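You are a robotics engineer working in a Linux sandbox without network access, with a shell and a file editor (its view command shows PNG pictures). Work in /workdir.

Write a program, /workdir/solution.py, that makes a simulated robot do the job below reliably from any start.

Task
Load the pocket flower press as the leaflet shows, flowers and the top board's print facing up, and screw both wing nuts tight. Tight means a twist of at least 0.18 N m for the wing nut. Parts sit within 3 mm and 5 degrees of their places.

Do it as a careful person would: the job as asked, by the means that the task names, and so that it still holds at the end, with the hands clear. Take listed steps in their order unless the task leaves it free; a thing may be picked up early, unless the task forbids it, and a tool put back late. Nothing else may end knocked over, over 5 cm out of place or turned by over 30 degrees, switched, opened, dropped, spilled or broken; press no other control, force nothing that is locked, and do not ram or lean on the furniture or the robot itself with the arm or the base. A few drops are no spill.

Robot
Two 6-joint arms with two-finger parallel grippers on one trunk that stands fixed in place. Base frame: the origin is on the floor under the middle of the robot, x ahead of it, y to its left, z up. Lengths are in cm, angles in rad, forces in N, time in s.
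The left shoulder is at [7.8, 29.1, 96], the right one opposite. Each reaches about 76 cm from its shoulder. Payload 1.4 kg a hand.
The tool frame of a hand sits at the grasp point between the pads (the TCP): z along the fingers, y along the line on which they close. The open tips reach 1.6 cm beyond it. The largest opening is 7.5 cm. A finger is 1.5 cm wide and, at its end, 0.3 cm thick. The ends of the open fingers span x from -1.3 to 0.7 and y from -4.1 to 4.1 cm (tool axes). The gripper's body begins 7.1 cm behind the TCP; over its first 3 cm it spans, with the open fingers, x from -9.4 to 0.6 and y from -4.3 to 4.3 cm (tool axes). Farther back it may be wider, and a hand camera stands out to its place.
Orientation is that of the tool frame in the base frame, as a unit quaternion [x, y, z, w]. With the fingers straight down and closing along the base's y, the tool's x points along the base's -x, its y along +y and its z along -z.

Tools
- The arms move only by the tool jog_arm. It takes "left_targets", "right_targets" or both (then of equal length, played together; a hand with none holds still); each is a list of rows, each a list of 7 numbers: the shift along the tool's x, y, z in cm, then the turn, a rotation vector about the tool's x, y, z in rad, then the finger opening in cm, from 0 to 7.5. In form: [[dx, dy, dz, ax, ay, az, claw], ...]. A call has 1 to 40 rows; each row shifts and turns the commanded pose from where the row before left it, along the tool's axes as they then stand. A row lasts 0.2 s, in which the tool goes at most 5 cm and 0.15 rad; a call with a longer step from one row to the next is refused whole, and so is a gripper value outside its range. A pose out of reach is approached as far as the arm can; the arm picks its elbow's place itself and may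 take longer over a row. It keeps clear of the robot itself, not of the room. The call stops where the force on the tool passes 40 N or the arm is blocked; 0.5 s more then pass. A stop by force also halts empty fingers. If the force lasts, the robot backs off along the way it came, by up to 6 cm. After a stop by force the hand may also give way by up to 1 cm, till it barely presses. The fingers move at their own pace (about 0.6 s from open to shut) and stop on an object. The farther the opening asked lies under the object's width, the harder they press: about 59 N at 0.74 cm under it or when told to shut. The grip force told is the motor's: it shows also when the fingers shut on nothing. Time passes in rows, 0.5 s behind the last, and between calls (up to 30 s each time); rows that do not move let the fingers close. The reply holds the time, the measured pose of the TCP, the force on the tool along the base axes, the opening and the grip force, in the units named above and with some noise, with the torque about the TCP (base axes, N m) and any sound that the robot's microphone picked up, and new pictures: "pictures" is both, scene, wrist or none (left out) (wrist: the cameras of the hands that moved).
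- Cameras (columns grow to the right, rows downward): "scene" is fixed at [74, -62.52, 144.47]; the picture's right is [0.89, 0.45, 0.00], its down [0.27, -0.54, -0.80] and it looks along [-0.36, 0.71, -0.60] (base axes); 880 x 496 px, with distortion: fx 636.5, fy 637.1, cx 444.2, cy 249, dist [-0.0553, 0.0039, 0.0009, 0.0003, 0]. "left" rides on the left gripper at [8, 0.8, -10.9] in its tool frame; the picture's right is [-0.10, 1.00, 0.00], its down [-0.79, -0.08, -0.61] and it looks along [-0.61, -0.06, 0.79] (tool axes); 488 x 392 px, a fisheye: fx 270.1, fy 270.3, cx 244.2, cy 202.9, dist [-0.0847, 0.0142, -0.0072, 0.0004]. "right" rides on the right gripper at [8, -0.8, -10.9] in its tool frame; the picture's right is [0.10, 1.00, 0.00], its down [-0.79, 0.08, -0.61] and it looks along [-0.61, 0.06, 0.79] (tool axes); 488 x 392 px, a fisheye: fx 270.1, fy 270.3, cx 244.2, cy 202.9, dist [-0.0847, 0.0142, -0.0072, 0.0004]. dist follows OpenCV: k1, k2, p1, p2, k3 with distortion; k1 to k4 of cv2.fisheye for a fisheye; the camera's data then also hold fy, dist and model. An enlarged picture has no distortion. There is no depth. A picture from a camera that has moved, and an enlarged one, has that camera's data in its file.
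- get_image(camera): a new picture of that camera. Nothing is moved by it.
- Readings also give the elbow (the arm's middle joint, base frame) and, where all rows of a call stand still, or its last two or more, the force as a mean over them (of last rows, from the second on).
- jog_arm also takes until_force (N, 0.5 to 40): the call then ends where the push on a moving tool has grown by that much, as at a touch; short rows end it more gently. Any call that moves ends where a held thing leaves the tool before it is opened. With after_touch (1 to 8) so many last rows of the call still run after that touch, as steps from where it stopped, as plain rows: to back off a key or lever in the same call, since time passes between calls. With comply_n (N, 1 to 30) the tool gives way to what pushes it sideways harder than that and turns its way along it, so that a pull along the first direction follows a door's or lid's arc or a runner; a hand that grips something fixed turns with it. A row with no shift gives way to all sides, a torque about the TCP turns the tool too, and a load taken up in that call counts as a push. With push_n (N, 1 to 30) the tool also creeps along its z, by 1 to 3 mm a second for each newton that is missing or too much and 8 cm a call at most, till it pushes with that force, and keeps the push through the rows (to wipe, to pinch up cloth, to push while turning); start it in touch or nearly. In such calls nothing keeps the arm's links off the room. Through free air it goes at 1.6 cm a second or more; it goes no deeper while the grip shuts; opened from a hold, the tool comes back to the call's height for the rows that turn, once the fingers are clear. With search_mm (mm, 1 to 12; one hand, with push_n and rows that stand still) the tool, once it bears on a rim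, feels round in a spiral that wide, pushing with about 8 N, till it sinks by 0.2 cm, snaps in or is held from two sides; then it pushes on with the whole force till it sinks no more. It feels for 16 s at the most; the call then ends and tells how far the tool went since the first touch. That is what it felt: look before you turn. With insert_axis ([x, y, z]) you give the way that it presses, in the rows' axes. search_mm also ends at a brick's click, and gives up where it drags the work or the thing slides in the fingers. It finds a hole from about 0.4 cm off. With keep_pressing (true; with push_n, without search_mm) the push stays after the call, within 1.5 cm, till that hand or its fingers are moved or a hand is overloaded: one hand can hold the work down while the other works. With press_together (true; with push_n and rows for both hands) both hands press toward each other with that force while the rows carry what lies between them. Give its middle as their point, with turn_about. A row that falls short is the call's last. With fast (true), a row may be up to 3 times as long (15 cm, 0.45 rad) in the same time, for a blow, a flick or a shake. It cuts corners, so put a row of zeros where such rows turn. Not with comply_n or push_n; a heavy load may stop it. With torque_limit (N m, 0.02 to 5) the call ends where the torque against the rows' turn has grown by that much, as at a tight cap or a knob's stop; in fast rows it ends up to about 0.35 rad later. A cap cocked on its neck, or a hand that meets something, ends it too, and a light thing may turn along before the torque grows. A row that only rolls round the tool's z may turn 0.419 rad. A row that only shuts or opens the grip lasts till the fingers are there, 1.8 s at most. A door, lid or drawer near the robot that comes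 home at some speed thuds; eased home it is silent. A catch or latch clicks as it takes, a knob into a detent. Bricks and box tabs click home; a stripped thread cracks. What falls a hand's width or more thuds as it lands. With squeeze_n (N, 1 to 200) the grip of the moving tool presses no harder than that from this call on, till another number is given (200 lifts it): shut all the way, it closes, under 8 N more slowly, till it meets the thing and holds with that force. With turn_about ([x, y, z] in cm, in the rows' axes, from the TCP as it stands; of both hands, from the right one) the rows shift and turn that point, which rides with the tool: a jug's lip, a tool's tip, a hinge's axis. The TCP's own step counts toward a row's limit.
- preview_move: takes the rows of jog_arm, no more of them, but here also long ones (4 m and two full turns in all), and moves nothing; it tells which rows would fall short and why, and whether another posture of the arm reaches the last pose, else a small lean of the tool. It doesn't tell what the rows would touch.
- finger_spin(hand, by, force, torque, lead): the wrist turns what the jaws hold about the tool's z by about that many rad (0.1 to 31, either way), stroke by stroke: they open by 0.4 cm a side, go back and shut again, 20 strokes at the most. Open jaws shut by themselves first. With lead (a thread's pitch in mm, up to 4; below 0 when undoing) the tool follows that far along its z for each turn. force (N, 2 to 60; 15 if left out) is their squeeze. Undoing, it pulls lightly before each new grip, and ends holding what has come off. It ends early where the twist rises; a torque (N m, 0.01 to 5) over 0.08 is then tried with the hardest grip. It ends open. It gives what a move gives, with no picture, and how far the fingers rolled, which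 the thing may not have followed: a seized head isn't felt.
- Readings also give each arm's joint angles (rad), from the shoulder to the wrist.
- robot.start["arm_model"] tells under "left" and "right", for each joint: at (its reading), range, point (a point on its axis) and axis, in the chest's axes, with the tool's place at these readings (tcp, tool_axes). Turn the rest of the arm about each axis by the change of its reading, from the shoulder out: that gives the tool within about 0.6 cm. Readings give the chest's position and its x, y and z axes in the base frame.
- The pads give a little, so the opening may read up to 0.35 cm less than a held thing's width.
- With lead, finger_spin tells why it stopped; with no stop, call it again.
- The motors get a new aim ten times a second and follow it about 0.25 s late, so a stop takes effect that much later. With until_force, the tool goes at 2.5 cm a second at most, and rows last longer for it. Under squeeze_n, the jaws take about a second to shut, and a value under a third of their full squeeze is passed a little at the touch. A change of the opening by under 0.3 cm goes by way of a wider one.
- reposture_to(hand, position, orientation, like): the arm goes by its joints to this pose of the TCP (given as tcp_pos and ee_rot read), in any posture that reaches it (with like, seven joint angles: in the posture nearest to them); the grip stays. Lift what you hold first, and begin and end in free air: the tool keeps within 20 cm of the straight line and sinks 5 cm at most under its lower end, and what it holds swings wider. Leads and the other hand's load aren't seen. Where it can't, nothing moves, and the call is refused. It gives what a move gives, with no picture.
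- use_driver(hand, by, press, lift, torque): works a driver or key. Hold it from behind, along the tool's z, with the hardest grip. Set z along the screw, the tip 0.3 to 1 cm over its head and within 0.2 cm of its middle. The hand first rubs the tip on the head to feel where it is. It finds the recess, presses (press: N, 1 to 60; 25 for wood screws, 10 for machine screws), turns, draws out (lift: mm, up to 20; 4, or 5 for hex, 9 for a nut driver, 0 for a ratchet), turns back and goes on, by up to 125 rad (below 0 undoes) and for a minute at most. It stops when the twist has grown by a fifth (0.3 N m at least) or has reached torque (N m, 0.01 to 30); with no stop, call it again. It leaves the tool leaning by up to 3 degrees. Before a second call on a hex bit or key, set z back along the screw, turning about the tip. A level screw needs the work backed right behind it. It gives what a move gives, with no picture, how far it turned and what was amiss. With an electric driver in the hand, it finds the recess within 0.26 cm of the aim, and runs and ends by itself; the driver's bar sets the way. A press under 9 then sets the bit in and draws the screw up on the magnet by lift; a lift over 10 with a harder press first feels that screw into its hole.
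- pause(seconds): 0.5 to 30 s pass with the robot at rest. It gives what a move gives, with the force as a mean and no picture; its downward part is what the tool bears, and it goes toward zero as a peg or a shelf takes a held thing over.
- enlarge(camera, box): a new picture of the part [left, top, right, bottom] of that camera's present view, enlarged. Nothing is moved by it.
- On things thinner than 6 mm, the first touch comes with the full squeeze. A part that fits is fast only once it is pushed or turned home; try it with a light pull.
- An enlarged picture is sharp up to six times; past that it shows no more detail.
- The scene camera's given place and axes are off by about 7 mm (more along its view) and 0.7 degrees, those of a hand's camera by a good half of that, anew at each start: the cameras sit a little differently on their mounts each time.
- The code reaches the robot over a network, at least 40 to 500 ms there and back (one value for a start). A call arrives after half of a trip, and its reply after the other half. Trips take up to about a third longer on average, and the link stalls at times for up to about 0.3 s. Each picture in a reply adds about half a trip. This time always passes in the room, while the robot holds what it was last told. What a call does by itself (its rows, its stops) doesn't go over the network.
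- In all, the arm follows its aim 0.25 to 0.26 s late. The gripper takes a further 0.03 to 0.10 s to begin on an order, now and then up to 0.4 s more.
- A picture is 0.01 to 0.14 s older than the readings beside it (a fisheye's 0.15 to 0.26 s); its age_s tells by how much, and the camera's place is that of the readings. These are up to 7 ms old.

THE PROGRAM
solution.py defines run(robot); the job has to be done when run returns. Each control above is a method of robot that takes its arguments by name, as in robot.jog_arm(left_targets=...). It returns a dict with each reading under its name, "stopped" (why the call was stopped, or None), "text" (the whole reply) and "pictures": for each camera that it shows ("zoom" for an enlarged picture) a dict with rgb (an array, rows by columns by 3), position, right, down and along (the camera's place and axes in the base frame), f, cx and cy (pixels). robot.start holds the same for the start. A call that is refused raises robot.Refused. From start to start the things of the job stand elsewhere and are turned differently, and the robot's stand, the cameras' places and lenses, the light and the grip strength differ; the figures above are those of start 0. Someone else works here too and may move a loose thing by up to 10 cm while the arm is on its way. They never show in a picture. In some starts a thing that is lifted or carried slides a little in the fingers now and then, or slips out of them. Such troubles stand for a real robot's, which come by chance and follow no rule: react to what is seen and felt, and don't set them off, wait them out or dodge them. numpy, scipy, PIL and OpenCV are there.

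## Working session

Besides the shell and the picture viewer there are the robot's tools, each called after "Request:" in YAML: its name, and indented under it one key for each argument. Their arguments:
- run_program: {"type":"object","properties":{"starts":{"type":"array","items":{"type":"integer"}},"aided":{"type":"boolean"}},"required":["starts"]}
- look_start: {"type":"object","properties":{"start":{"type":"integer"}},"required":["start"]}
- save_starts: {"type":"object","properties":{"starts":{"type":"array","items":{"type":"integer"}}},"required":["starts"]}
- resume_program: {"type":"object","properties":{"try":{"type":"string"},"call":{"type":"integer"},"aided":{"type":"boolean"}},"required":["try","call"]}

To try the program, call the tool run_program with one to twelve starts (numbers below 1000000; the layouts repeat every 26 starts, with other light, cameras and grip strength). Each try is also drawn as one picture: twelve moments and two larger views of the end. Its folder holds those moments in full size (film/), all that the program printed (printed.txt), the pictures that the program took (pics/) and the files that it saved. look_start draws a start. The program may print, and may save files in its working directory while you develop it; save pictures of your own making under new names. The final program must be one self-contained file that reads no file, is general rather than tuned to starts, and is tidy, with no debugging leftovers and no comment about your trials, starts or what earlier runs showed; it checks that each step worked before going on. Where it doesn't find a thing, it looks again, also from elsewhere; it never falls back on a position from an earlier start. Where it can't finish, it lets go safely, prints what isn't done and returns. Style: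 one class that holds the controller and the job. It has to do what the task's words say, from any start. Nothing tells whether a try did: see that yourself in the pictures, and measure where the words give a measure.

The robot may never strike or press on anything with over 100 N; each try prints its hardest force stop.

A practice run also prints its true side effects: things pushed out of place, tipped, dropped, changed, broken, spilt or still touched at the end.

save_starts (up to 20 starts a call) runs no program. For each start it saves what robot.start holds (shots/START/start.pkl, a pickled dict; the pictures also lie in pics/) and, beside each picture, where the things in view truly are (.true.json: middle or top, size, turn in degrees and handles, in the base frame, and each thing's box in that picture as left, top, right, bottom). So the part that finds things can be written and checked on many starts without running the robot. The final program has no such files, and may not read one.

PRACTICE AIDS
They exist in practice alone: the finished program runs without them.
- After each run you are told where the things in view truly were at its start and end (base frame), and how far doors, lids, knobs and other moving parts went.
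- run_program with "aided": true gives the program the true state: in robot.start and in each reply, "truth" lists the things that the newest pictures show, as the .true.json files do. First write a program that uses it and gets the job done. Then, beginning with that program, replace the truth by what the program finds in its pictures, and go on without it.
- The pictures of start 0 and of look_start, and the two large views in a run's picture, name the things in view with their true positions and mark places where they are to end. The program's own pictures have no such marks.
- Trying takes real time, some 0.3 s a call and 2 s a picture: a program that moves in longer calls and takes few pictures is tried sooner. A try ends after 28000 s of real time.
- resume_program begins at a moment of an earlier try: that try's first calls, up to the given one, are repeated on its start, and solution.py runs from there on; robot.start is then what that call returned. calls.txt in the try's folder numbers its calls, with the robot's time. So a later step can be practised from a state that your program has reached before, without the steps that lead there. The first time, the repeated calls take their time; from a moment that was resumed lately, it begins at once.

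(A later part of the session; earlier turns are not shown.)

```bash
cd /workdir; cat src/h_cards.py src/i_parts.py
```

```text
    # ---- keeping track of the press --------------------------------------------------------------------------

    def facing(self, arm, pose):
        """The same plate pose with its x pointing away from the arm."""
        away = np.cos(yaw_of(pose) - self.bearing(arm, pose[:3, 3])[0]) >= 0
        return pose if away else pose @ level((0, 0, 0), np.pi)

    def press_box(self, margin):
        return apply(self.press, box((-8 - margin, 8 + margin), (-2.6 - margin, 2.6 + margin), (-1, BOLT_HEIGHT)))

    def note_press(self, pose):
        yaw = yaw_of(self.press)
        self.press = level(np.r_[pose[:2, 3], TABLE + BASE_TOP], yaw + wrap(yaw_of(pose) - yaw, np.pi))

    def check_press(self, view):
        """Fit the press at its known place in a picture that shows all of it."""
        fit = self.sight_press(view, self.press, [0.4, 0.4, 0.1, 0.003, 0.003, 0.04], False)
        fit = fit or self.sight_press(view, self.press, [0.8, 0.8, 0.15, 0.005, 0.005, 0.06], True)
        if fit is None or fit.shown < 0.7:
            return False
        self.note_press(fit.pose)
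        return True

    def locate_press(self, arm):
        """Look at the press from above, and for it if it isn't where it stood. Returns the picture that shows it."""
        for swing, distance in ((0, 24), (-0.4, 30), (0.4, 30), (0, 34), (-0.7, 26), (0.7, 26)):
            sight = (-0.2, 0.55 * np.sign(arm.hub[1]), 1) if arm.held else (-0.33, 0, 1)
            pose = self.viewpoint(arm, self.press[:3, 3], swing, 0.1, 0, distance, sight)
            if pose is None:
                continue
            self.travel(arm, pose)
            for _ in range(2):
                view = self.look(arm, self.press_box(1.5))
                if self.check_press(view):
                    return view
                wide = self.look(arm)
                plates = find_plates(wide, self.press[:3, 3] + UP * self.stack, 26, LENGTH, WIDTH, count=8)
                fits = [self.sight_press(wide, shifted(plate.pose, -UP * self.stack), [0.5, 0.4, 0.15, 0.005, 0.005, 0.04], False)
                        for plate in plates if plate.score > 0.2]
                fits = [fit for fit in fits if fit and fit.shown > 0.8 and (marks_seen(fit) > 0.6 or self.washers)]
                if not fits:
                    break
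                self.note_press(max(fits, key=lambda fit: fit.quality + marks_seen(fit)).pose)
        raise Unfinished("the press was lost from sight")

    # ---- cards and top board ---------------------------------------------------------------------------------

    def search(self, kind):
        """Look over the table until a plate of this kind shows."""
        bearings = (0.25, -0.1, -0.5, -0.85, 0.55) if kind in ("daisy", "board") else (-0.55, -0.8, -0.3, 0.1, -1.05)
        for pitch in (0.3, 0.55, 0.05):
            for bearing in bearings:
                view = self.lookout(self.left, bearing, pitch)
                plates = self.plates_in(view, self.polar(self.left, bearing, 40 + 25 * pitch, 0), 38, rough=pitch != 0.3)
                self.remember(plate for plate in plates
                              if plate.kind == kind or np.linalg.norm((plate.pose - self.press)[:2, 3]) > 3)
                if any(plate.kind == kind for plate in self.seen):
                    return
        raise Unfinished(f"the {kind} was not found")

    @staticmethod
    def holding(spot, pitch, depth, heading=0.0, roll=0.0):
        """The tool pose that has a spot between the pads and the shorter fingertip `depth` below it."""
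        pose = hand_pose((0, 0, 0), heading, pitch, roll)
        along = 1.6 - (depth - 0.62 * np.sin(pitch)) / np.cos(pitch)
        return shifted(pose, spot - apply(pose, (0, 0, along)))

    def plan_card_grip(self, arm, card, thickness):
        """The plainest way to take a card: the pose to come down in, the pose to close in and the card's pose then.

        Far cards are taken near their end with a leaning hand. One that lies far across the arm's line is turned on
        its rest as the fingers close, which keeps the wrist over the way that the arm came by.
        """
        bearing, distance = self.bearing(arm, card[:3, 3])
        across = wrap(bearing - yaw_of(card))
        side, room, best = np.sign(across), card[2, 3] - thickness / 2 - TABLE, None
        depth, press = min(0.6 + thickness / 8, room), self.facing(arm, self.press)
        for pitch, roll, slant, back in itertools.product(np.radians(range(9, 56, 3)), (0, 0.1, 0.19), (0, 0.26, 0.47), (2.5, 4, 5.5, 6.3, 7)):
            stray = max(0.0, abs(across) - slant - 0.35) * (distance > 55)
            cost = np.degrees(pitch + 2 * max(0.0, pitch - 0.65) + 1.5 * roll + 0.9 * slant + 4 * stray) + 2.0 * back
            if (roll and room < 1.5) or back > 7.3 - 2 * slant or (best and cost > best.cost):
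                continue
            spot, dip = np.array([-back, 0, -thickness / 2]), depth + 0.45 * WIDTH * np.sin(roll)
            turned = card @ level((0, 0, 0), side * slant)
            first = card @ self.holding(spot, pitch, dip, side * slant, side * roll)
            last = turned @ self.holding(spot, pitch, dip, 0, side * roll)
            at_pick = min(self.margin(arm, first), self.margin(arm, shifted(first, UP * 2)) + 0.04)
            at_press = min(self.margin(arm, shifted(press @ inverse(turned) @ last, UP * height)) for height in (0, 5))
            cost += 60 * max(0.0, 0.3 - at_pick) + 100 * max(0.0, 0.15 - at_pick) + 30 * max(0.0, 0.7 - at_press)
            if min(at_pick, at_press) > 0.05 and (best is None or cost < best.cost):
                best = Record(cost=cost, first=first, last=last, card=turned, slant=slant, pitch=pitch, roll=roll, back=back)
        return best

    def sight_card(self, arm, kind, guess):
        """The pose of a card that lies near `guess`, or None."""
        view = self.look(arm, apply(guess, box((-10, 10), (-4.5, 4.5), (0, -1))))
        fit = self.fit(view, plate_shape(kind), guess, [0.7, 0.5, 0.5, 0.025, 0.025, 0.04], (36, 16, 6, 4))
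        if fit.quality > 0.45 and marks_seen(fit) > 0.6 and face_kind(view, fit.pose) == FACES[kind]:
            return fit.pose
        plates = [plate for plate in self.plates_in(self.look(arm), guess[:3, 3], 22) if plate.kind == kind]
        return min(plates, key=lambda plate: np.linalg.norm((plate.pose - guess)[:2, 3])).pose if plates else None

    def let_go(self, arm, opening=OPEN):
        """Open the fingers and lift the hand clear."""
        arm.held = None
        self.grip(arm, opening)
        here = self.tool(arm)
        self.move(arm, self.within_reach(arm, shifted(here, UP * 2)), self.within_reach(arm, shifted(here, UP * max(CARRY + 1 - here[2, 3], 2.5))))

    def put_back(self, arm):
        """Return what the hand may still hold to where it was taken."""
        self.travel(arm, shifted(arm.held.origin, UP * 0.3))

    def take_card(self, arm, kind):
        """Grip a card across its width and lift it. Returns whether the fingers closed on it."""
        if not any(plate.kind == kind for plate in self.seen):
            self.search(kind)
        plate = max((plate for plate in self.seen if plate.kind == kind), key=lambda plate: plate.merit)
        self.seen = [other for other in self.seen if other is not plate]
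        card, steady, thickness = plate.pose, False, THICKNESS[kind]
        for _ in range(5):
            card = self.facing(arm, card if card[2, 2] < 0.998 else level(card[:3, 3], yaw_of(card)))
            grip = self.plan_card_grip(arm, card, thickness)
            if grip is None:
                raise Unfinished(f"the {kind} lies out of reach")
            if steady:
                break
            self.travel(arm, self.within_reach(arm, shifted(grip.first, UP * 6)), OPEN)
            guess, card = card, self.sight_card(arm, kind, card)
            if card is None:
                return False
            steady = np.linalg.norm((card - guess)[:2, 3]) < 2.0
        self.grip_used = grip
        self.move(arm, shifted(grip.first, UP * 2))
        self.settle(arm, shifted(grip.first, UP * 2), tolerance=(0.2, 0.5, 0.02, 0.015), tries=3)
        self.move(arm, grip.first, pace=0.5)
        self.settle(arm, grip.first, tolerance=(0.25, 0.15, 0.02, 0.02), tries=5)
        if grip.slant:
            path = self.line_to(arm, arm.read, grip.last, 0.3)
            self.follow(arm, path, np.linspace(OPEN, WIDTH + 1.0, len(path)))
            self.settle(arm, grip.last, tolerance=(0.25, 0.15, 0.02, 0.02), tries=3)
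        self.grip(arm, 0.0, CARD_SQUEEZE)
        if not WIDTH - 0.4 < arm.width < WIDTH + 0.08:
            self.let_go(arm)
            self.seen.append(Record(kind=kind, pose=grip.card, merit=9.0))
            return False
        arm.held = Record(kind=kind, pose=inverse(self.tool(arm)) @ grip.card, origin=grip.last, width=WIDTH,
                          bodies=[box((-8.1, 8.1), (-2.7, 2.7), (0.05, -thickness - 0.05))])
        self.move(arm, shifted(grip.last, UP * 1.5), self.within_reach(arm, shifted(grip.last, UP * 6)), pace=0.7)
        return True

    def see_card(self, arm, also=()):
        """Measure how the card lies in the fingers. Returns the picture with the card masked, or None if it's gone."""
        held = arm.held
        view = self.look(arm, np.vstack([apply(self.tool(arm) @ held.pose, held.bodies[0] * 1.12), *also]), mask_load=False)
        for spread, reaches in (([0.3, 0.2, 0.3, 0.03, 0.05, 0.02], (20, 6, 4)), ([0.8, 0.3, 0.8, 0.06, 0.2, 0.08], (80, 40, 12, 4))):
            fit = self.fit(view, plate_shape(held.kind), view.tool @ held.pose, spread, reaches)
            if arm.width > WIDTH - 0.6 and fit.quality > 0.5 and fit.quality + marks_seen(fit) > 0.95:
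                held.pose = inverse(view.tool) @ fit.pose
                self.mask_load(arm, view)
                return view
        return None

    def lower_card(self, arm, goal, press):
        """Bring the card down over the bolts; `goal` is the tool's pose as they just meet. Returns whether it went on."""
        middle = arm.held.pose[:3, 3]
        self.move(arm, shifted(goal, UP * 0.45), pace=0.5)
        self.settle(arm, shifted(goal, UP * 0.35), middle, (0.06, 0.15, 0.015, 0.005), tries=7)
        self.feel_down(arm, middle, apply(self.tool(arm), middle)[2] - apply(goal, middle)[2] + 1.1, 0.13, 0.008)
        if self.see_card(arm) is None:
            return False
        holes = apply(inverse(press) @ self.tool(arm) @ arm.held.pose, box((-HOLE_X, HOLE_X), (0,), (-THICKNESS[arm.held.kind],)))
        self.holes = holes - [[-HOLE_X, 0, BOLT_HEIGHT], [HOLE_X, 0, BOLT_HEIGHT]]
        return holes[:, 2].max() < BOLT_HEIGHT - 0.35

    def thread_card(self, arm):
        """Pass the held card over both bolts and lower it onto the stack. Returns False if that could not be done."""
        thickness = THICKNESS[arm.held.kind]

        def tool_for(height, ahead=0.0):
            return press @ frame((ahead, 0, height + thickness)) @ inverse(arm.held.pose)

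        for _ in range(6):
            press = self.press = self.facing(arm, self.press)
            eye = apply(inverse(arm.held.pose), arm.mount[:3, 3])
            hidden_from = -8 + (-8 - eye[0]) * (BOLT_HEIGHT + 1.3 - self.stack) / (eye[2] + thickness)
            self.travel(arm, self.within_reach(arm, tool_for(BOLT_HEIGHT + 1.3, np.clip(-3.5 - hidden_from, 0, 4.5))))
            view = self.see_card(arm, [self.press_box(0.8)])
            if view is None:
                return False
            fit = self.fit(view, self.press_outline, press, [0.2, 0.2, 0.15, 0.008, 0.008, 0.005], (16, 6, 4))
            self.near_fit = (press, fit)
            if fit.quality < 0.5 or np.abs(step_between(press, fit.pose)[[0, 1, 5]] / [0.4, 0.4, 0.017]).max() > 1:
                self.move(arm, self.within_reach(arm, tool_for(BOLT_HEIGHT + 4.0)))
                self.locate_press(arm)
                continue
            press = fit.pose
            if self.lower_card(arm, tool_for(BOLT_HEIGHT), press):
                tips = apply(inverse(arm.held.pose), box((-0.6, 0.65), (-WIDTH / 2, WIDTH / 2), (1.6,)))
                self.move(arm, tool_for(min(self.stack + max(0.1 - thickness - tips[:, 2].min(), 0.2), BOLT_HEIGHT - 0.4)), pace=0.3)
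                return True
            self.move(arm, shifted(self.tool(arm), UP * 2.5), pace=0.5)
        return False

    def layer_is_on(self, arm, kind):
        """Whether a card of this kind now lies flat on the stack; if so, it is the stack's new top."""
        below, self.top = self.top, frame(UP * (self.stack + THICKNESS[kind]))
        near = np.linalg.norm((self.tool(arm) - self.press)[:2, 3]) < 9
        view = near and self.look(arm, self.press_box(1.5))
        if not (near and self.check_press(view)):
            view = self.locate_press(arm)
        base = self.fit(view, lambda eye: press_shape(eye, self.top, lid=False), self.press, [0.1, 0.1, 0.1, 0.006, 0.006, 0.006], (6, 4))
        card = self.fit(view, lambda eye: card_shape(eye, THICKNESS[kind], ()), base.pose @ self.top, [0.2, 0.2, 0.3, 0.02, 0.03, 0.02], (12, 4))
        lie = inverse(base.pose) @ card.pose
        self.top_fit = (base.pose @ self.top, card, face_kind(view, card.pose))
        flat = np.abs(apply(lie, box((-8, 8), (0,), (0,)))[:, 2] - self.stack).max() < 0.35
        if not (flat and card.quality > 0.5 and face_kind(view, card.pose) == FACES[kind]):
            self.top = below
            return False
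        card = self.fit(view, lambda eye: card_shape(eye, THICKNESS[kind], ()), base.pose @ self.top, [0.08, 0.08, 0.01, 0.001, 0.001, 0.008], (6, 4))
        lie = inverse(base.pose) @ card.pose
        self.note_press(base.pose)
        self.top = level(np.r_[lie[:2, 3], self.stack], yaw_of(lie))
        return True

    def lay(self, kind):
        arm = self.left
        for _ in range(9):
            try:
                if not self.take_card(arm, kind):
                    continue
                if self.see_card(arm) is None or not self.thread_card(arm):
                    self.put_back(arm)
            except Slipped:
                pass
            left_at = self.tool(arm) @ arm.held.pose
            self.let_go(arm)
            if np.linalg.norm((left_at - self.press)[:2, 3]) < 6 and self.layer_is_on(arm, kind):
                return
            self.seen.append(Record(kind=kind, pose=level(np.r_[left_at[:2, 3], TABLE + 2.0], yaw_of(left_at)), merit=9.0))
        raise Unfinished(f"the {kind} could not be laid")

    # ---- washers and nuts ------------------------------------------------------------------------------------

    @staticmethod
    def pinching(spot, heading, pitch):
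        """The tool pose that has a spot between the ends of the pads."""
        pose = hand_pose((0, 0, 0), heading, pitch)
        return shifted(pose, spot - apply(pose, PINCH))

    def heading(self, arm):
        return yaw_of(self.tool(arm) @ frame(rotation=turn(UP * np.pi / 2))) - np.pi / 2

    def bolt_tip(self, end):
        return apply(self.press, (end * HOLE_X, 0, BOLT_HEIGHT))

    def sight_part(self, arm, kind, guess, doubt):
        """The pose of a standing washer or nut that is within about `doubt` of a guess, or None."""
        view = self.look(arm, apply(guess, drum(1.8 + 3 * doubt, -1.0, 1.2)))
        fit = self.fit(view, PARTS[kind].shape, guess, [doubt] * 3 + [0.015, 0.015, 0.5 * doubt], (50, 12, 4))
        if fit.quality > 0.65:
            return fit.pose
        parts = self.loose_parts(self.look(arm, apply(guess, drum(5.0, -1.0, 1.2))), kind, guess[:3, 3], 4.0)
        return min(parts, key=lambda part: np.linalg.norm((part.pose - guess)[:2, 3])).pose if parts else None

    def loose_parts(self, view, kind, middle, radius):
        """The washers or nuts that a picture shows round a point, but for those on the bolts."""
        return [part for part in find_parts(view, kind, middle, radius)
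                if all(np.linalg.norm((part.pose[:3, 3] - self.bolt_tip(end))[:2]) > 0.9 for end in (-1, 1))]

    def search_parts(self, arm, kind, near):
        """Look at the table patch by patch, outward from a point, until a washer or nut of this kind shows."""
        ring = [radius * np.array([np.cos(angle), np.sin(angle), 0]) for radius, count in ((0, 1), (13, 6), (25, 10))
                for angle in np.arange(count) * 2 * np.pi / count]
        for swing, spot in itertools.product((0.0, 0.5), np.r_[near[:2], TABLE + 1.6] + ring):
            bearing, distance = self.bearing(arm, spot)
            if not (28 < distance < 70 and -0.8 < bearing < 1.3):
                continue
            pose = self.viewpoint(arm, self.polar(arm, bearing, min(distance, 56), spot[2]), swing, 0.15, 0, 29, (-0.2, 0, 1))
            if pose is None:
                continue
            self.travel(arm, pose, OPEN)
            view = self.look(arm, spot + drum(10.0, -1.0, 1.0))
            self.loose = [part for other in PARTS for part in self.loose_parts(view, other, spot, 11.0)]
            if any(part.kind == kind for part in self.loose):
                return
        raise Unfinished(f"a {kind} was not found")

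    def plan_pinch(self, arm, kind, pose, tip):
        """The heading and pitch with which to take a part so that it can also be set on its bolt, or None."""
        spot, best = apply(pose, (0, 0, PARTS[kind].spot)), None
        bearing = self.bearing(arm, spot)[0]
        headings = yaw_of(pose) + np.arange(4) * np.pi / 2 if kind == "nut" else [bearing]
        for (quarter, heading), pitch in itertools.product(enumerate(headings), np.radians(range(12, 50, 3))):
            pick = self.pinching(spot, heading, pitch)
            at_pick = min(self.margin(arm, pick), self.margin(arm, shifted(pick, UP * 4)))
            at_bolt = self.margin(arm, self.pinching(tip + UP, self.bearing(arm, tip)[0], pitch))
            cost = np.degrees(pitch) + 60 * max(0.0, 0.5 - at_pick) + 60 * max(0.0, 0.8 - at_bolt) + 20 * (quarter % 2 == 0)
            if min(at_pick, at_bolt) > 0.05 and (best is None or cost < best.cost):
                best = Record(cost=cost, pose=pick, pitch=pitch, width=3.4 if quarter % 2 else PARTS[kind].width)
        return best

    def take_part(self, arm, kind, pose, tip):
        """Pinch a washer or nut and lift it. Returns whether it is in the fingers."""
        for height, doubt in ((4.0, 0.5), (0.0, 0.2), (0.0, 0.15), (0.0, 0.15)):
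            grip = self.plan_pinch(arm, kind, pose, tip)
            if grip is None:
                return False
            if height:
                self.travel(arm, shifted(grip.pose, UP * height), grip.width + 1.9)
            else:
                if self.tool(arm)[2, 3] > grip.pose[2, 3] + 1:
                    self.move(arm, shifted(grip.pose, UP * 2), shifted(grip.pose, UP * 0.2), pace=0.6)
                self.settle(arm, grip.pose, PINCH, (0.12, 0.1, 0.015, 0.03), 5)
            pose = self.sight_part(arm, kind, pose, doubt)
            if pose is None:
                self.let_go(arm, arm.opening)
                return False
            if np.abs(apply(inverse(self.tool(arm)) @ pose, (0, 0, PARTS[kind].spot)) - PINCH).max() < 0.2:
                break
        self.grip(arm, 0.0, PART_SQUEEZE)
        if not grip.width - 0.35 < arm.width < grip.width + 0.15:
            self.let_go(arm, grip.width + 1.9)
            return False
        here = self.tool(arm)
        arm.held = Record(kind=kind, pose=inverse(here) @ pose, origin=here, bodies=PARTS[kind].bodies, width=grip.width)
        self.move(arm, shifted(here, UP * 1.2), shifted(here, UP * 4), pace=0.6)
        return True

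    def see_part_at_bolt(self, arm, end, tip):
        """Measure the held part and the bolt's tip in one picture. Returns the tip, or None if it isn't there."""
        held = arm.held
        guess = self.tool(arm) @ held.pose
        view = self.look(arm, np.vstack([apply(guess, drum(2.0, -1.0, 1.2)), tip + drum(1.8 if end in self.washers else 3.0, -1.2, 0)]), mask_load=False)
        for spread, reaches in (([0.15] * 3 + [0.04] * 3, (16, 6, 4)), ([0.4] * 3 + [0.2] * 3, (50, 16, 4))):
            fit = self.fit(view, PARTS[held.kind].shape, guess, spread, reaches)
            if fit.quality > 0.6:
                held.pose = inverse(view.tool) @ fit.pose
                break
        self.mask_load(arm, view)
        if end in self.washers:
            proud = BOLT_HEIGHT - self.stack - WASHER
            fit = self.fit(view, lambda eye: washer_shape(eye, True), frame(tip - UP * proud), [0.4] * 3 + [0.01] * 3, (50, 12, 4))
            return apply(fit.pose, UP * proud) if fit.quality > 0.55 else None
        guess = shifted(self.press, tip - self.bolt_tip(end))
        fit = self.fit(view, self.press_outline, guess, [0.3, 0.3, 0.2, 0.01, 0.01, 0.01], (30, 10, 4))
        return apply(fit.pose, (end * HOLE_X, 0, BOLT_HEIGHT)) if fit.quality > 0.5 else None

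    def thread_part(self, arm, end):
        """Set the held part on a bolt. Returns whether a washer is well over it, or a nut has taken the thread."""
        held, tip = arm.held, self.bolt_tip(end)
        mouth = (0, 0, -PARTS[held.kind].height)
        heading = self.bearing(arm, tip)[0]

        def tool_for(height):
            yaw = heading + yaw_of(self.tool(arm) @ held.pose) - self.heading(arm)
            return level(tip + UP * (height - mouth[2]), yaw) @ inverse(held.pose)

        def gap():
            return apply(self.tool(arm) @ held.pose, mouth) - tip

        self.travel(arm, tool_for(1.4))
        for _ in range(8):
            seen = self.see_part_at_bolt(arm, end, tip)
            if seen is None:
                self.move(arm, shifted(self.tool(arm), UP * 3))
                self.locate_press(arm)
                tip = self.bolt_tip(end)
                heading = self.bearing(arm, tip)[0]
                self.travel(arm, tool_for(1.4))
                continue
            tip = seen
            if held.kind == "nut" and gap()[2] < 0 and np.linalg.norm(gap()) < 0.3:
                self.move(arm, shifted(self.tool(arm), UP * (self.bolt_tip(end) - tip)[2]), pace=0.5)
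                return True
            point = apply(held.pose, mouth)
            self.move(arm, tool_for(0.45), pace=0.5)
            self.settle(arm, tool_for(0.3), point, (0.05, 0.12, 0.02, 0.03), 7)
            self.feel_down(arm, point, gap()[2] + 0.6, 0.1, rows=20)
            if held.kind == "washer":
                seen = self.see_part_at_bolt(arm, end, tip)
                tip = tip if seen is None else seen
                if gap()[2] < -0.25 and np.linalg.norm(gap()[:2]) < 0.3:
                    return True
            self.move(arm, shifted(self.tool(arm), UP * 1.0), pace=0.5)
        return False

    def part_is_on(self, arm, kind, end):
        """Whether a washer lies flat round this bolt, or a nut stands upright on it."""
        self.locate_press(arm)
        seat = shifted(self.press, self.bolt_tip(end) - self.press[:3, 3] + UP * (self.stack + WASHER - BOLT_HEIGHT))
        if kind == "nut":
            nut = self.sight_nut(arm, level(seat[:3, 3] + UP * 1.25, self.wings.get(end, 0.0)))[0]
            return nut is not None and np.linalg.norm((nut - seat)[:2, 3]) < 0.6
        view = self.look(arm, apply(seat, drum(3.0, -1.0, 1.0)))
        fit = self.fit(view, lambda eye: washer_shape(eye, True), seat, [0.2, 0.2, 0.2, 0.01, 0.01, 0.01], (30, 10, 4))
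        return fit.quality > 0.6 and np.abs((fit.pose - seat)[:3, 3]).max() < 0.5

    def put_on(self, kind, end):
        """Fetch a washer or nut and set it on the bolt at one end."""
        arm = self.right
        self.park(self.left)
        for _ in range(8):
            if not any(part.kind == kind for part in self.loose):
                self.search_parts(arm, kind, self.parts_near)
            part = max((part for part in self.loose if part.kind == kind), key=lambda part: part.merit)
            self.loose, self.parts_near = [other for other in self.loose if other is not part], part.pose[:3, 3]
            try:
                if not self.take_part(arm, kind, part.pose, self.bolt_tip(end)):
                    self.loose = []
                    continue
                if not self.thread_part(arm, end):
                    self.put_back(arm)
            except Slipped:
                pass
            left_at = self.tool(arm) @ arm.held.pose
            self.wings[end] = yaw_of(left_at)
            self.let_go(arm, arm.held.width + 1.9)
            if np.linalg.norm((left_at[:3, 3] - self.bolt_tip(end))[:2]) < 3 and self.part_is_on(arm, kind, end):
                self.washers.add(end)
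                return
            self.loose, self.parts_near = [], left_at[:3, 3]
        raise Unfinished(f"a {kind} could not be set on its bolt")
```

```bash
cd /workdir; cat src/a_geom.py src/b_cam.py src/d_shapes.py src/e_find.py
```

```text
import itertools
import time
from types import SimpleNamespace as Record

import cv2
import numpy as np
from scipy import ndimage
from scipy.optimize import least_squares
from scipy.spatial.transform import Rotation

UP = np.array([0.0, 0.0, 1.0])
JOINTS = [0, 1, 3, 4, 5, 6]


def unit(v):
    return v / np.maximum(np.linalg.norm(v, axis=-1, keepdims=True), 1e-12)


def wrap(angle, period=2 * np.pi):
    return (angle + period / 2) % period - period / 2


def turn(vector):
    """Rotation matrix of a rotation vector."""
    return cv2.Rodrigues(np.asarray(vector, float))[0]


def turn_vector(matrix):
    return Rotation.from_matrix(matrix).as_rotvec()


def frame(position=(0, 0, 0), rotation=None):
    pose = np.eye(4)
    pose[:3, 3] = position
    if rotation is not None:
        pose[:3, :3] = rotation
    return pose


def inverse(pose):
    return frame(-pose[:3, :3].T @ pose[:3, 3], pose[:3, :3].T)


def apply(pose, points):
    return np.asarray(points, float) @ pose[:3, :3].T + pose[:3, 3]


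def level(position, yaw):
    return frame(position, turn(UP * yaw))


def yaw_of(pose):
    return np.arctan2(pose[1, 0], pose[0, 0])


def shifted(pose, offset):
    return frame(pose[:3, 3] + offset, pose[:3, :3])


def nudged(pose, step):
    return pose @ frame(step[:3], turn(step[3:]))


def step_between(pose, other):
    """The shift and turn, in the first pose's own axes, that lead to the other."""
    step = inverse(pose) @ other
    return np.r_[step[:3, 3], turn_vector(step[:3, :3])]


def difference(goal, pose):
    """The shift and turn, in base axes, that lead from a pose to its goal."""
    return np.r_[goal[:3, 3] - pose[:3, 3], turn_vector(goal[:3, :3] @ pose[:3, :3].T)]


def hand_pose(position, heading=0.0, pitch=0.0, roll=0.0):
    """Tool pose with the fingers down, leaning by `pitch` toward `heading`, the camera behind them."""
    rotation = turn(UP * heading) @ turn([roll, 0, 0]) @ turn([0, -pitch, 0])
    return frame(position, rotation @ np.diag([-1.0, 1.0, -1.0]))


def angle_about(axis, a, b):
    return np.arctan2(axis @ np.cross(a, b), a @ b - (a @ axis) * (b @ axis))


def arm_geometry(model, chest):
    arm = Record(at=np.array(model["at"])[JOINTS], limits=np.array(model["range"])[JOINTS],
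                 points=np.array(model["point"])[JOINTS] + chest, axes=unit(np.array(model["axis"])[JOINTS]),
                 tool=frame(np.array(model["tcp"]) + chest,
                            Rotation.from_matrix(np.array(model["tool_axes"]).T).as_matrix()))
    arm.wrist = arm.points[5] + arm.axes[5] * ((arm.points[4] - arm.points[5]) @ arm.axes[5])
    return arm


def forward(arm, joints, with_jacobian=False):
    pose, points, axes = np.eye(4), [], []
    for point, axis, angle in zip(arm.points, arm.axes, joints - arm.at):
        points.append(apply(pose, point))
        axes.append(pose[:3, :3] @ axis)
        rotation = turn(axis * angle)
        pose = pose @ frame(point - rotation @ point, rotation)
    pose = pose @ arm.tool
    if with_jacobian:
        return pose, np.vstack([np.cross(axes, pose[:3, 3] - np.array(points)).T, np.array(axes).T])
    return pose


def joints_for(arm, pose):
    """Closed-form joint angles for a tool pose, and how far (rad) they stay from limits and full stretch."""
    (foot, shoulder, elbow, hinge), (swivel, pitch, _, _, tilt, roll) = arm.points[:4], arm.axes
    move = pose @ inverse(arm.tool)
    wrist = apply(move, arm.wrist)
    q1 = angle_about(swivel, arm.wrist - foot, wrist - foot)
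    back = turn(-swivel * q1)
    wrist, rotation = foot + back @ (wrist - foot), back @ move[:3, :3]
    tilt_now = unit(np.cross(pitch, rotation @ roll)) * np.sign(tilt @ np.cross(pitch, roll))
    total = angle_about(pitch, tilt, tilt_now)
    lean = turn(pitch * total)
    q5 = angle_about(tilt_now, lean @ roll, rotation @ roll)
    q6 = angle_about(roll, tilt, turn(-tilt * q5) @ lean.T @ rotation @ tilt)
    span = wrist - lean @ (arm.wrist - hinge) - shoulder
    upper, lower = elbow - shoulder, hinge - elbow
    a, b = np.linalg.norm(upper), np.linalg.norm(lower)
    cosine = (span @ span - a * a - b * b) / (2 * a * b)
    bend = np.arccos(np.clip(cosine, -1, 1))
    q3 = bend - angle_about(pitch, upper, lower)
    q2 = angle_about(pitch, upper + turn(pitch * q3) @ lower, span)
    joints = arm.at + [q1, q2, q3, wrap(total - q2 - q3), q5, q6]
    joints[5] = wrap(joints[5])
    stretch = (0.985 - cosine) * 2
    return joints, min(stretch, np.min(joints - arm.limits[:, 0]), np.min(arm.limits[:, 1] - joints))


def lens(view, x, y):
    """Distorted image-plane coordinates of the ideal ones."""
    r2 = x * x + y * y
    if view.model == "fisheye":
        radius = np.sqrt(r2) + 1e-12
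        angle = np.arctan(radius)
        scale = angle * np.polyval([*view.dist[3::-1], 1.0], angle ** 2) / radius
        return x * scale, y * scale
    if view.model == "radial":
        k1, k2, p1, p2, k3 = view.dist
        r2 = np.minimum(r2, 1.5)
        scale = 1 + r2 * (k1 + r2 * (k2 + r2 * k3))
        return (x * scale + 2 * p1 * x * y + p2 * (r2 + 2 * x * x),
                y * scale + 2 * p2 * x * y + p1 * (r2 + 2 * y * y))
    return x, y


def make_view(picture):
    axes = np.column_stack([picture["right"], picture["down"], picture["along"]])
    return Record(pose=frame(picture["position"], Rotation.from_matrix(axes).as_matrix()),
                  focal=np.array([picture["f"], picture.get("fy", picture["f"])]),
                  centre=np.array([picture["cx"], picture["cy"]]), model=picture.get("model"),
                  dist=picture.get("dist"), size=np.array(picture["rgb"].shape[1::-1]),
                  image=picture["rgb"].astype(np.float32) + 12, hidden=None, rgb=picture["rgb"])


def tones(logarithms):
    """Brightness, redness and yellowness from the logarithms of red, green and blue."""
    return logarithms @ np.float32([[0.25, 1.8, 0.0], [0.5, -1.8, 1.5], [0.25, 0.0, -1.5]])


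def project(view, points):
    local = (np.asarray(points, float) - view.pose[:3, 3]) @ view.pose[:3, :3]
    depth = np.maximum(local[..., 2], 1e-3)
    return np.stack(lens(view, local[..., 0] / depth, local[..., 1] / depth), -1) * view.focal + view.centre


def ray(view, pixels):
    wanted = (np.asarray(pixels, float) - view.centre) / view.focal
    ideal = wanted.copy()
    for _ in range(40 if view.model else 0):
        ideal += wanted - np.stack(lens(view, ideal[..., 0], ideal[..., 1]), -1)
    return unit(np.concatenate([ideal, np.ones_like(ideal[..., :1])], -1)) @ view.pose[:3, :3].T


def on_plane(view, pixels, height):
    direction = ray(view, pixels)
    return view.pose[:3, 3] + direction * (height - view.pose[2, 3]) / direction[..., 2:]


def cover(view, corners):
    """Mark the pixels behind a convex body as hidden."""
    corners = np.asarray(corners, float)
    shares = np.linspace(0, 1, 6)[:, None, None, None]
    points = (shares * corners[:, None] + (1 - shares) * corners[None]).reshape(-1, 3)
    points = points[(points - view.pose[:3, 3]) @ view.pose[:3, 2] > 1]
    if view.hidden is None:
        view.hidden = np.zeros(view.image.shape[:2], np.float32)
    if len(points):
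        cv2.fillConvexPoly(view.hidden, cv2.convexHull(np.clip(project(view, points), -8000, 8000).astype(np.int32)), 1.0)


def box(xs, ys, zs):
    return np.array([(x, y, z) for x in xs for y in ys for z in zs], float)


# The kit's measures in cm. Each shape's origin is the middle of its top face, x along its length.
TABLE = 76.0
LENGTH, WIDTH = 16.0, 5.2
HOLE_X, HOLE_RADIUS = 6.6, 0.385
BASE_TOP, BASE_PLATE, BOLT_HEIGHT, BOLT_RADIUS = 2.2, 1.4, 3.6, 0.3
REST_HEIGHT = 1.6
THICKNESS = {"fern": 0.4, "vent": 0.4, "daisy": 0.4, "board": 1.0}
FACES = {"fern": "fern", "vent": "plain", "daisy": "daisy", "board": "board"}
LAYERS = ["fern", "vent", "daisy", "vent", "board"]
WOOD_BEVEL, CARD_BEVEL = 0.1, 0.02
WASHER, WASHER_RADIUS = 0.4, 1.1
HUB, HUB_RADIUS, WING_HALF = 0.8, 0.68, 0.14
WING = np.array([(0.62, -0.65), (1.1, -0.37), (1.69, 0.31), (1.63, 0.9), (1.4, 1.07), (1.08, 1.02), (0.88, 0.9), (0.55, 0.0)])
LEAF_SPOTS, BARE_SPOTS = [(1.6, 0.75), (2.95, 0.9), (3.9, 0.0)], [(0.0, 0.9), (0.5, 1.3), (4.3, 1.3), (4.9, 0.8)]


def bolt_shape(eye, x, bare_from=0.0, weight=2.0):
    foot = np.array([x, 0.0, bare_from])
    tip = np.array([x, 0.0, BOLT_HEIGHT])
    away = tip - eye
    steep = abs(away[2]) > np.hypot(*away[:2])
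    edges = [arc(tip - UP * 0.1, BOLT_RADIUS, 20, 0, weight, facing=away) if steep
             else arc(tip, BOLT_RADIUS - 0.1, 16, 0, weight, facing=away, limit=0.4)]
    if np.hypot(*away[:2]) > 0.12 * abs(away[2]) and bare_from < BOLT_HEIGHT - 0.3:
        edges.append(cylinder_sides(eye, foot, BOLT_RADIUS, BOLT_HEIGHT - 0.1 - bare_from, weight / 2))
    return np.vstack(edges)


def press_shape(eye, top=np.eye(4), lid=True, washers=()):
    """The base with its feet and bolts, a stack on it whose top face lies at `top`, and washers at these ends."""
    stack = top[2, 3]
    plate = slab(eye - UP * stack, LENGTH, WIDTH, BASE_PLATE + stack, WOOD_BEVEL if stack < 0.1 or stack > 2 else CARD_BEVEL)
    upper = plate[:, 2] > -0.15
    feet = np.vstack([moved(slab(eye - foot, 2.2, 7.2, BASE_TOP - BASE_PLATE, WOOD_BEVEL, 0.2), frame(foot))
                      for foot in (np.array([x, 0.0, -BASE_PLATE]) for x in (-HOLE_X, HOLE_X))])
    body = prism([(-8.15, -2.75), (8.15, -2.75), (8.15, 2.75), (-8.15, 2.75)], -BASE_PLATE - 0.1, stack)
    edges = [moved(plate[upper & lid], top), moved(plate[~upper], frame(UP * stack)), unhidden(feet, eye, body) * np.r_[np.ones(10), 0.7]]
    for end in (-1, 1):
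        seat = np.array([end * HOLE_X, 0, stack + WASHER])
        edges.append(arc(seat, WASHER_RADIUS, 30, 0, 1.5, facing=eye - seat, limit=-0.3) if end in washers
                     else bolt_shape(eye, end * HOLE_X, stack))
    return np.vstack(edges)


def card_shape(eye, thickness=0.4, holes=(-HOLE_X, HOLE_X)):
    rims = [arc(np.array([x, 0.0, 0.0]), HOLE_RADIUS, 20, 0, 1.5, sense=-1) for x in holes]
    return np.vstack([slab(eye, LENGTH, WIDTH, thickness, WOOD_BEVEL if thickness > 0.5 else CARD_BEVEL), *rims])


def drum(radius, low, high, count=12):
    return np.vstack([arc(UP * height, radius, count)[:, :3] for height in (low, high)])


def drum_edges(eye, radius, height):
    return np.vstack([arc(np.zeros(3), radius, 48, 0, 0.8), arc(-UP * height, radius, 48, 0, 0.5, facing=eye, limit=0.3),
                      cylinder_sides(eye, -UP * height, radius, height, 0.7, 0.12)])


def washer_shape(eye, threaded=False):
    edges = drum_edges(eye, WASHER_RADIUS, WASHER)
    if threaded:
        return unhidden(edges, eye, prism(drum(BOLT_RADIUS + 0.05, 0, 0)[:12, :2], 0, 0.65))
    return np.vstack([edges, arc(np.zeros(3), 0.35, 16, 0, 1.5, sense=-1)])


def nut_shape(eye):
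    """A wing nut; its origin is the middle of the hub's top, its x along the wings."""
    edges = [drum_edges(eye, HUB_RADIUS, HUB), arc(np.zeros(3), 0.33, 16, 0, 1.5, sense=-1)]
    bodies = [prism(drum(HUB_RADIUS - 0.02, 0, 0)[:12, :2], 0.02 - HUB, -0.02)]
    near = np.copysign(WING_HALF, eye[1])
    for corners in (WING, WING[::-1] * [-1, 1]):
        planes = prism(corners, -WING_HALF, WING_HALF, (0, 2, 1))
        bodies.append(planes - [0, 0, 0, 0.02])
        for a, b, plane in zip(corners, np.roll(corners, -1, 0), planes):
            lit = plane[:3] @ eye > plane[3]
            edges += [line((a[0], y, a[1]), (b[0], y, b[1]), plane[:3], 0, weight, 0.11)
                      for y, weight in ([(near, 0.5), (-near, 1.0)] if lit else [(near, 1.0)])]
    return unhidden(np.vstack(edges), eye, *bodies)


def finger_shape(opening):
    """The fingers' outline in the tool frame, as the hand's camera sees it."""
    edges = []
    for side in (1, -1):
        def at(x, out, z):
            return x, side * (opening / 2 + out), z
        edges += [line(at(0.7, 0.215, 0.8), at(0.7, 0.5, -0.8), (0, side, 0), 0.0, 1, 0.11),
                  line(at(0.7, 0.69, -1.6), at(0.7, 2.02, -4.8), (0, side, 0), 0.3, 1, 0.19),
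                  line(at(-1.346, 0, 0.8), at(-3.689, 0, -2.8), (0, -side, 0), 0.0, 1, 0.15),
                  line(at(0.7, -0.05, 1.17), at(0.7, 0.2, 1.17), (0, 0, 1), 0.0, 1, 0.049)]
    return np.vstack(edges)


def hand_bodies(opening, margin):
    """Convex bodies in the tool frame that enclose the fingers and the gripper's front."""
    bodies = [box((-9.4, 0.7), (-6.3, 6.3), (-6.3 + margin, -11.0))]
    for side in (1, -1):
        inner = opening / 2 - margin
        rings = [box((-back - margin, 0.7 + margin), (side * inner, side * (opening / 2 + out + margin)), (z,))
                 for back, out, z in ((0.7, 0.3, 1.5 + margin), (2.8, 0.6, -1.3), (6.0, 2.3, -5.2), (7.0, 2.3, -7.0))]
        bodies += [np.vstack(pair) for pair in zip(rings, rings[1:])]
    return bodies


# A small part's outline, its origin's height over its underside, the height at which it is pinched, and its bulk.
PARTS = {"washer": Record(shape=washer_shape, height=WASHER, spot=-WASHER / 2, width=2 * WASHER_RADIUS, bodies=[drum(1.2, -0.45, 0.05)]),
         "nut": Record(shape=nut_shape, height=HUB, spot=0.0, width=2 * HUB_RADIUS, bodies=[drum(0.76, -0.85, 0.05)] + [
             np.array([(side * x * 1.04, y, z) for x, z in WING for y in (-0.22, 0.22)]) for side in (1, -1)])}


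def top_down(view, pose, xs, ys):
    """The picture as it falls on the xy plane of `pose` (rows along y), and where it is valid."""
    points = apply(pose, np.dstack([*np.meshgrid(xs, ys), np.zeros((len(ys), len(xs)))]))
    pixels = project(view, points)
    valid = np.all((pixels > 1) & (pixels < view.size - 2), -1) & ((points - view.pose[:3, 3]) @ view.pose[:3, 2] > 1)
    if view.hidden is not None:
        valid &= sample(view.hidden, pixels) < 0.05
    return tones(np.log(sample(view.image, pixels))), valid


def find_plates(view, middle, radius, length, width, grain=0.2, slack=0.2, count=10):
    """Level poses of plain-bordered rectangles round `middle`, best first, each with its score."""
    axis = np.arange(-radius, radius + grain / 2, grain)
    image, valid = top_down(view, frame(middle), axis, axis)
    valid = cv2.erode(valid.astype(np.float32), np.ones((5, 5)))
    image = cv2.GaussianBlur(image, (0, 0), 0.7)
    gy, gx = np.gradient(image, axis=(0, 1))
    xx, xy, yy = ((a * b).sum(2) for a, b in ((gx, gx), (gx, gy), (gy, gy)))
    usual = cv2.GaussianBlur(np.sqrt(xx + yy) * valid, (0, 0), 4 / grain) / (cv2.GaussianBlur(valid, (0, 0), 4 / grain) + 1e-6)
    floor = (0.5 * usual) ** 2 + 1e-5
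    layers = np.dstack([xx, xy, yy, floor])
    size, cells = len(axis), lambda cm: max(1, int(round(cm / grain)))
    best, best_yaw = np.zeros((size, size), np.float32), np.zeros((size, size), np.float32)

    def pair(edge, busy, span, gap):
        """Scores of two parallel edges that run along the rows, `gap` apart, with plain bands inside them."""
        edge, calm = (cv2.blur(a, (cells(span) | 1, 1)) for a in (edge, 1 - busy))
        calm = cv2.blur(calm, (1, cells(0.4) | 1))
        sides = [cv2.dilate(edge * np.roll(calm, s * cells(0.7), 0), np.ones((2 * cells(slack + 0.01 * gap) + 1, 1))) for s in (1, -1)]
        return np.roll(sides[0], -cells(gap / 2), 0), np.roll(sides[1], cells(gap / 2), 0)

    for yaw in np.radians(np.arange(-90, 90, 3)):
        spin = cv2.getRotationMatrix2D(((size - 1) / 2, (size - 1) / 2), np.degrees(yaw), 1.0)
        xx, xy, yy, floor = cv2.split(cv2.warpAffine(layers, spin, (size, size)))
        shown = cv2.warpAffine(valid, spin, (size, size))
        c, s = np.float32(np.cos(yaw)), np.float32(np.sin(yaw))
        along = c * c * xx + 2 * c * s * xy + s * s * yy
        across, floor = xx + yy - along, floor + 1e-9
        busy = (xx + yy) / (xx + yy + floor) * shown + 0.4 * (1 - shown)
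        blind = 0.3 * (1 - shown)
        sides = pair(across / (across + 3 * along + floor) * shown + blind, busy, length - 1.5, width)
        ends = pair((along / (along + 3 * across + floor) * shown + blind).T.copy(), busy.T.copy(), width - 1.2, length)
        score = np.maximum(sides[0] * sides[1], 0) ** 0.3 * np.maximum(ends[0] * ends[1], 0).T ** 0.2
        score = cv2.warpAffine(score, spin, (size, size), flags=cv2.WARP_INVERSE_MAP | cv2.INTER_LINEAR)
        score = cv2.blur(score, (2 * cells(slack) + 1,) * 2)
        best_yaw[score > best] = yaw
        best = np.maximum(best, score)
    x, y = np.meshgrid(axis, axis)
    best[np.hypot(x, y) > radius - length / 2] = 0
    found = []
    while len(found) < count and best.max() > 0:
        at = np.unravel_index(best.argmax(), best.shape)
        yaw = best_yaw[at]
        found.append(Record(pose=level(middle + np.array([x[at], y[at], 0]), yaw), score=float(best[at])))
        dx, dy = x - x[at], y - y[at]
        best[(np.abs(dx * np.cos(yaw) + dy * np.sin(yaw)) < length / 2) & (np.abs(dy * np.cos(yaw) - dx * np.sin(yaw)) < width * 0.75)] = 0
    return found


def print_shares(view, pose):
    """How much of a plate's face is greener or yellower than its own border, and how dark the board's leaves show."""
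    xs, ys = np.arange(-5.4, 5.5, 0.1), np.arange(-2.3, 2.31, 0.1)
    patch, valid = top_down(view, pose, xs, ys)
    rim = np.abs(ys) > 2.05
    valid = valid[~rim] & valid[rim].all(0)
    if valid.mean() < 0.3:
        return None
    border = ndimage.median_filter(np.median(patch[rim], 0), (11, 1), mode="nearest")
    light, red, yellow = (patch[~rim] - border)[valid].T
    x, y = (np.abs(a[valid]) for a in np.meshgrid(xs, ys[~rim]))
    leaf, bare = (np.any([np.hypot(x - a, y - b) < 0.25 for a, b in spots], 0) for spots in (LEAF_SPOTS, BARE_SPOTS))
    leaves = np.percentile(light[bare], 40) - np.percentile(light[leaf], 60) if leaf.any() and bare.any() else 0.0
    return Record(green=np.mean((red < -0.3) & (light < -0.15)), yellow=np.mean((yellow > 0.7) & (red > 0)), leaves=leaves,
                  plain=np.mean((np.abs(red) < 0.15) & (np.abs(yellow) < 0.2)), border=np.median(border, 0))


def plate_shape(kind):
    return press_shape if kind == "press" else (lambda eye: card_shape(eye, THICKNESS[kind]))


def face_kind(view, pose):
    """Which print a plate's face bears; "plain" for bare wood or card."""
    face = print_shares(view, pose)
    if face is None:
        return None
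    if face.green > 0.22:
        return "fern"
    if face.yellow > 0.05 and face.border[2] < 0.25:
        return "daisy"
    if face.border[2] > 0.12:
        return "board" if face.leaves > 0.2 else "plain" if face.plain > 0.88 else None
    return None


def marks_seen(fit):
    """The share of a fit's holes or bolts that lies on edges."""
    marks = fit.outline[:, 10] > 1 if fit.quality else np.zeros(0, bool)
    return fit.near[marks].mean() if marks.any() else 0.0


def identify(view, guess, spread):
    """Name and place the plate that lies about at `guess`, or return None."""
    fits = {kind: fit_shape([view], plate_shape(kind), guess, spread, (10, 4, 3)) for kind in ("press", "vent", "board")}
    best = max(fits, key=lambda kind: fits[kind].quality + 0.3 * marks_seen(fits[kind]))
    face = face_kind(view, fits[best].pose)
    kind = ("press" if best == "press" else "vent") if face == "plain" else face
    fit = fits.get(kind, fits["vent"])
    if kind is None or marks_seen(fit) < 0.6 or fit.quality < (0.55 if kind == "vent" else 0.42):
        return None
    return Record(kind=kind, pose=fit.pose, merit=(fit.quality + marks_seen(fit)) * min(1.0, 0.5 + fit.shown))


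def match_shape(view, shape, middle, radius, turns, grain=0.06):
    """Poses round `middle` at which a small shape, turned in one of the given ways, lies on edges; with their scores."""
    span = int(2.8 / grain)
    axis = np.arange(-int(radius / grain) - span, int(radius / grain) + span + 1) * grain
    image, valid = top_down(view, frame(middle), axis, axis)
    gy, gx = np.gradient(cv2.GaussianBlur(image, (0, 0), 1.0), axis=(0, 1))
    xx, xy, yy = ((a * b).sum(2) for a, b in ((gx, gx), (gx, gy), (gy, gy)))
    scale = cv2.erode(valid.astype(np.float32), np.ones((5, 5))) / (xx + yy + 0.025 ** 2)
    fields = [cv2.GaussianBlur(field * scale, (0, 0), 0.7) for field in (xx - yy, 2 * xy)]
    eye, scores = view.pose[:3, 3] - middle, []
    for rotation in turns:
        outline = moved(shape(eye @ rotation), frame(rotation=rotation))
        spots, ahead = ((eye + (points - eye) * eye[2] / (eye[2] - points[:, 2:]))[:, :2]
                        for points in (outline[:, :3], outline[:, :3] + 0.01 * outline[:, 3:6]))
        angle = 2 * np.arctan2(*(ahead - spots).T[::-1])
        cells = np.clip(np.round(spots / grain).astype(int) + span, 0, 2 * span)
        score = 0.0
        for field, wanted in zip(fields, (-np.cos(angle), -np.sin(angle))):
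            kernel = np.zeros((2 * span + 1,) * 2, np.float32)
            np.add.at(kernel, (cells[:, 1], cells[:, 0]), wanted * outline[:, 10] / outline[:, 10].sum())
            score = score + cv2.filter2D(field, -1, kernel)
        scores.append(score[span:-span, span:-span])
    best, which = np.max(scores, 0), np.argmax(scores, 0)
    rows, columns = np.nonzero((best == cv2.dilate(best, np.ones((21, 21)))) & (best > 0.3))
    return [Record(pose=frame(middle + [axis[span + column], axis[span + row], 0], turns[which[row, column]]), score=best[row, column])
            for row, column in zip(rows, columns)]


def find_parts(view, kind, middle, radius, tile=4.0):
    """The upright washers or nuts that a picture shows round a point, best first."""
    turns = [turn(UP * yaw) for yaw in np.arange(0, np.pi if kind == "nut" else 0.1, np.pi / 14)]
    steps = np.arange(-np.ceil(radius / tile / 2 - 0.5), np.ceil(radius / tile / 2 - 0.5) + 1) * 2 * tile
    middles = [middle + [x, y, 0] for x in steps for y in steps if np.hypot(x, y) < radius + tile]
    matches = [match for at in middles for match in match_shape(view, PARTS[kind].shape, at, tile, turns)]
    found = []
    for match in sorted(matches, key=lambda match: -match.score)[:8]:
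        fit = fit_shape([view], PARTS[kind].shape, match.pose, [0.8, 0.8, 1.2, 0.02, 0.02, 0.15], (8, 4, 3))
        new = all(np.linalg.norm((fit.pose - other.pose)[:2, 3]) > 1 for other in found)
        if new and fit.quality + match.score > 1.12 and fit.shown > 0.7:
            found.append(Record(kind=kind, pose=fit.pose, merit=fit.quality + match.score))
    return sorted(found, key=lambda part: -part.merit)
```

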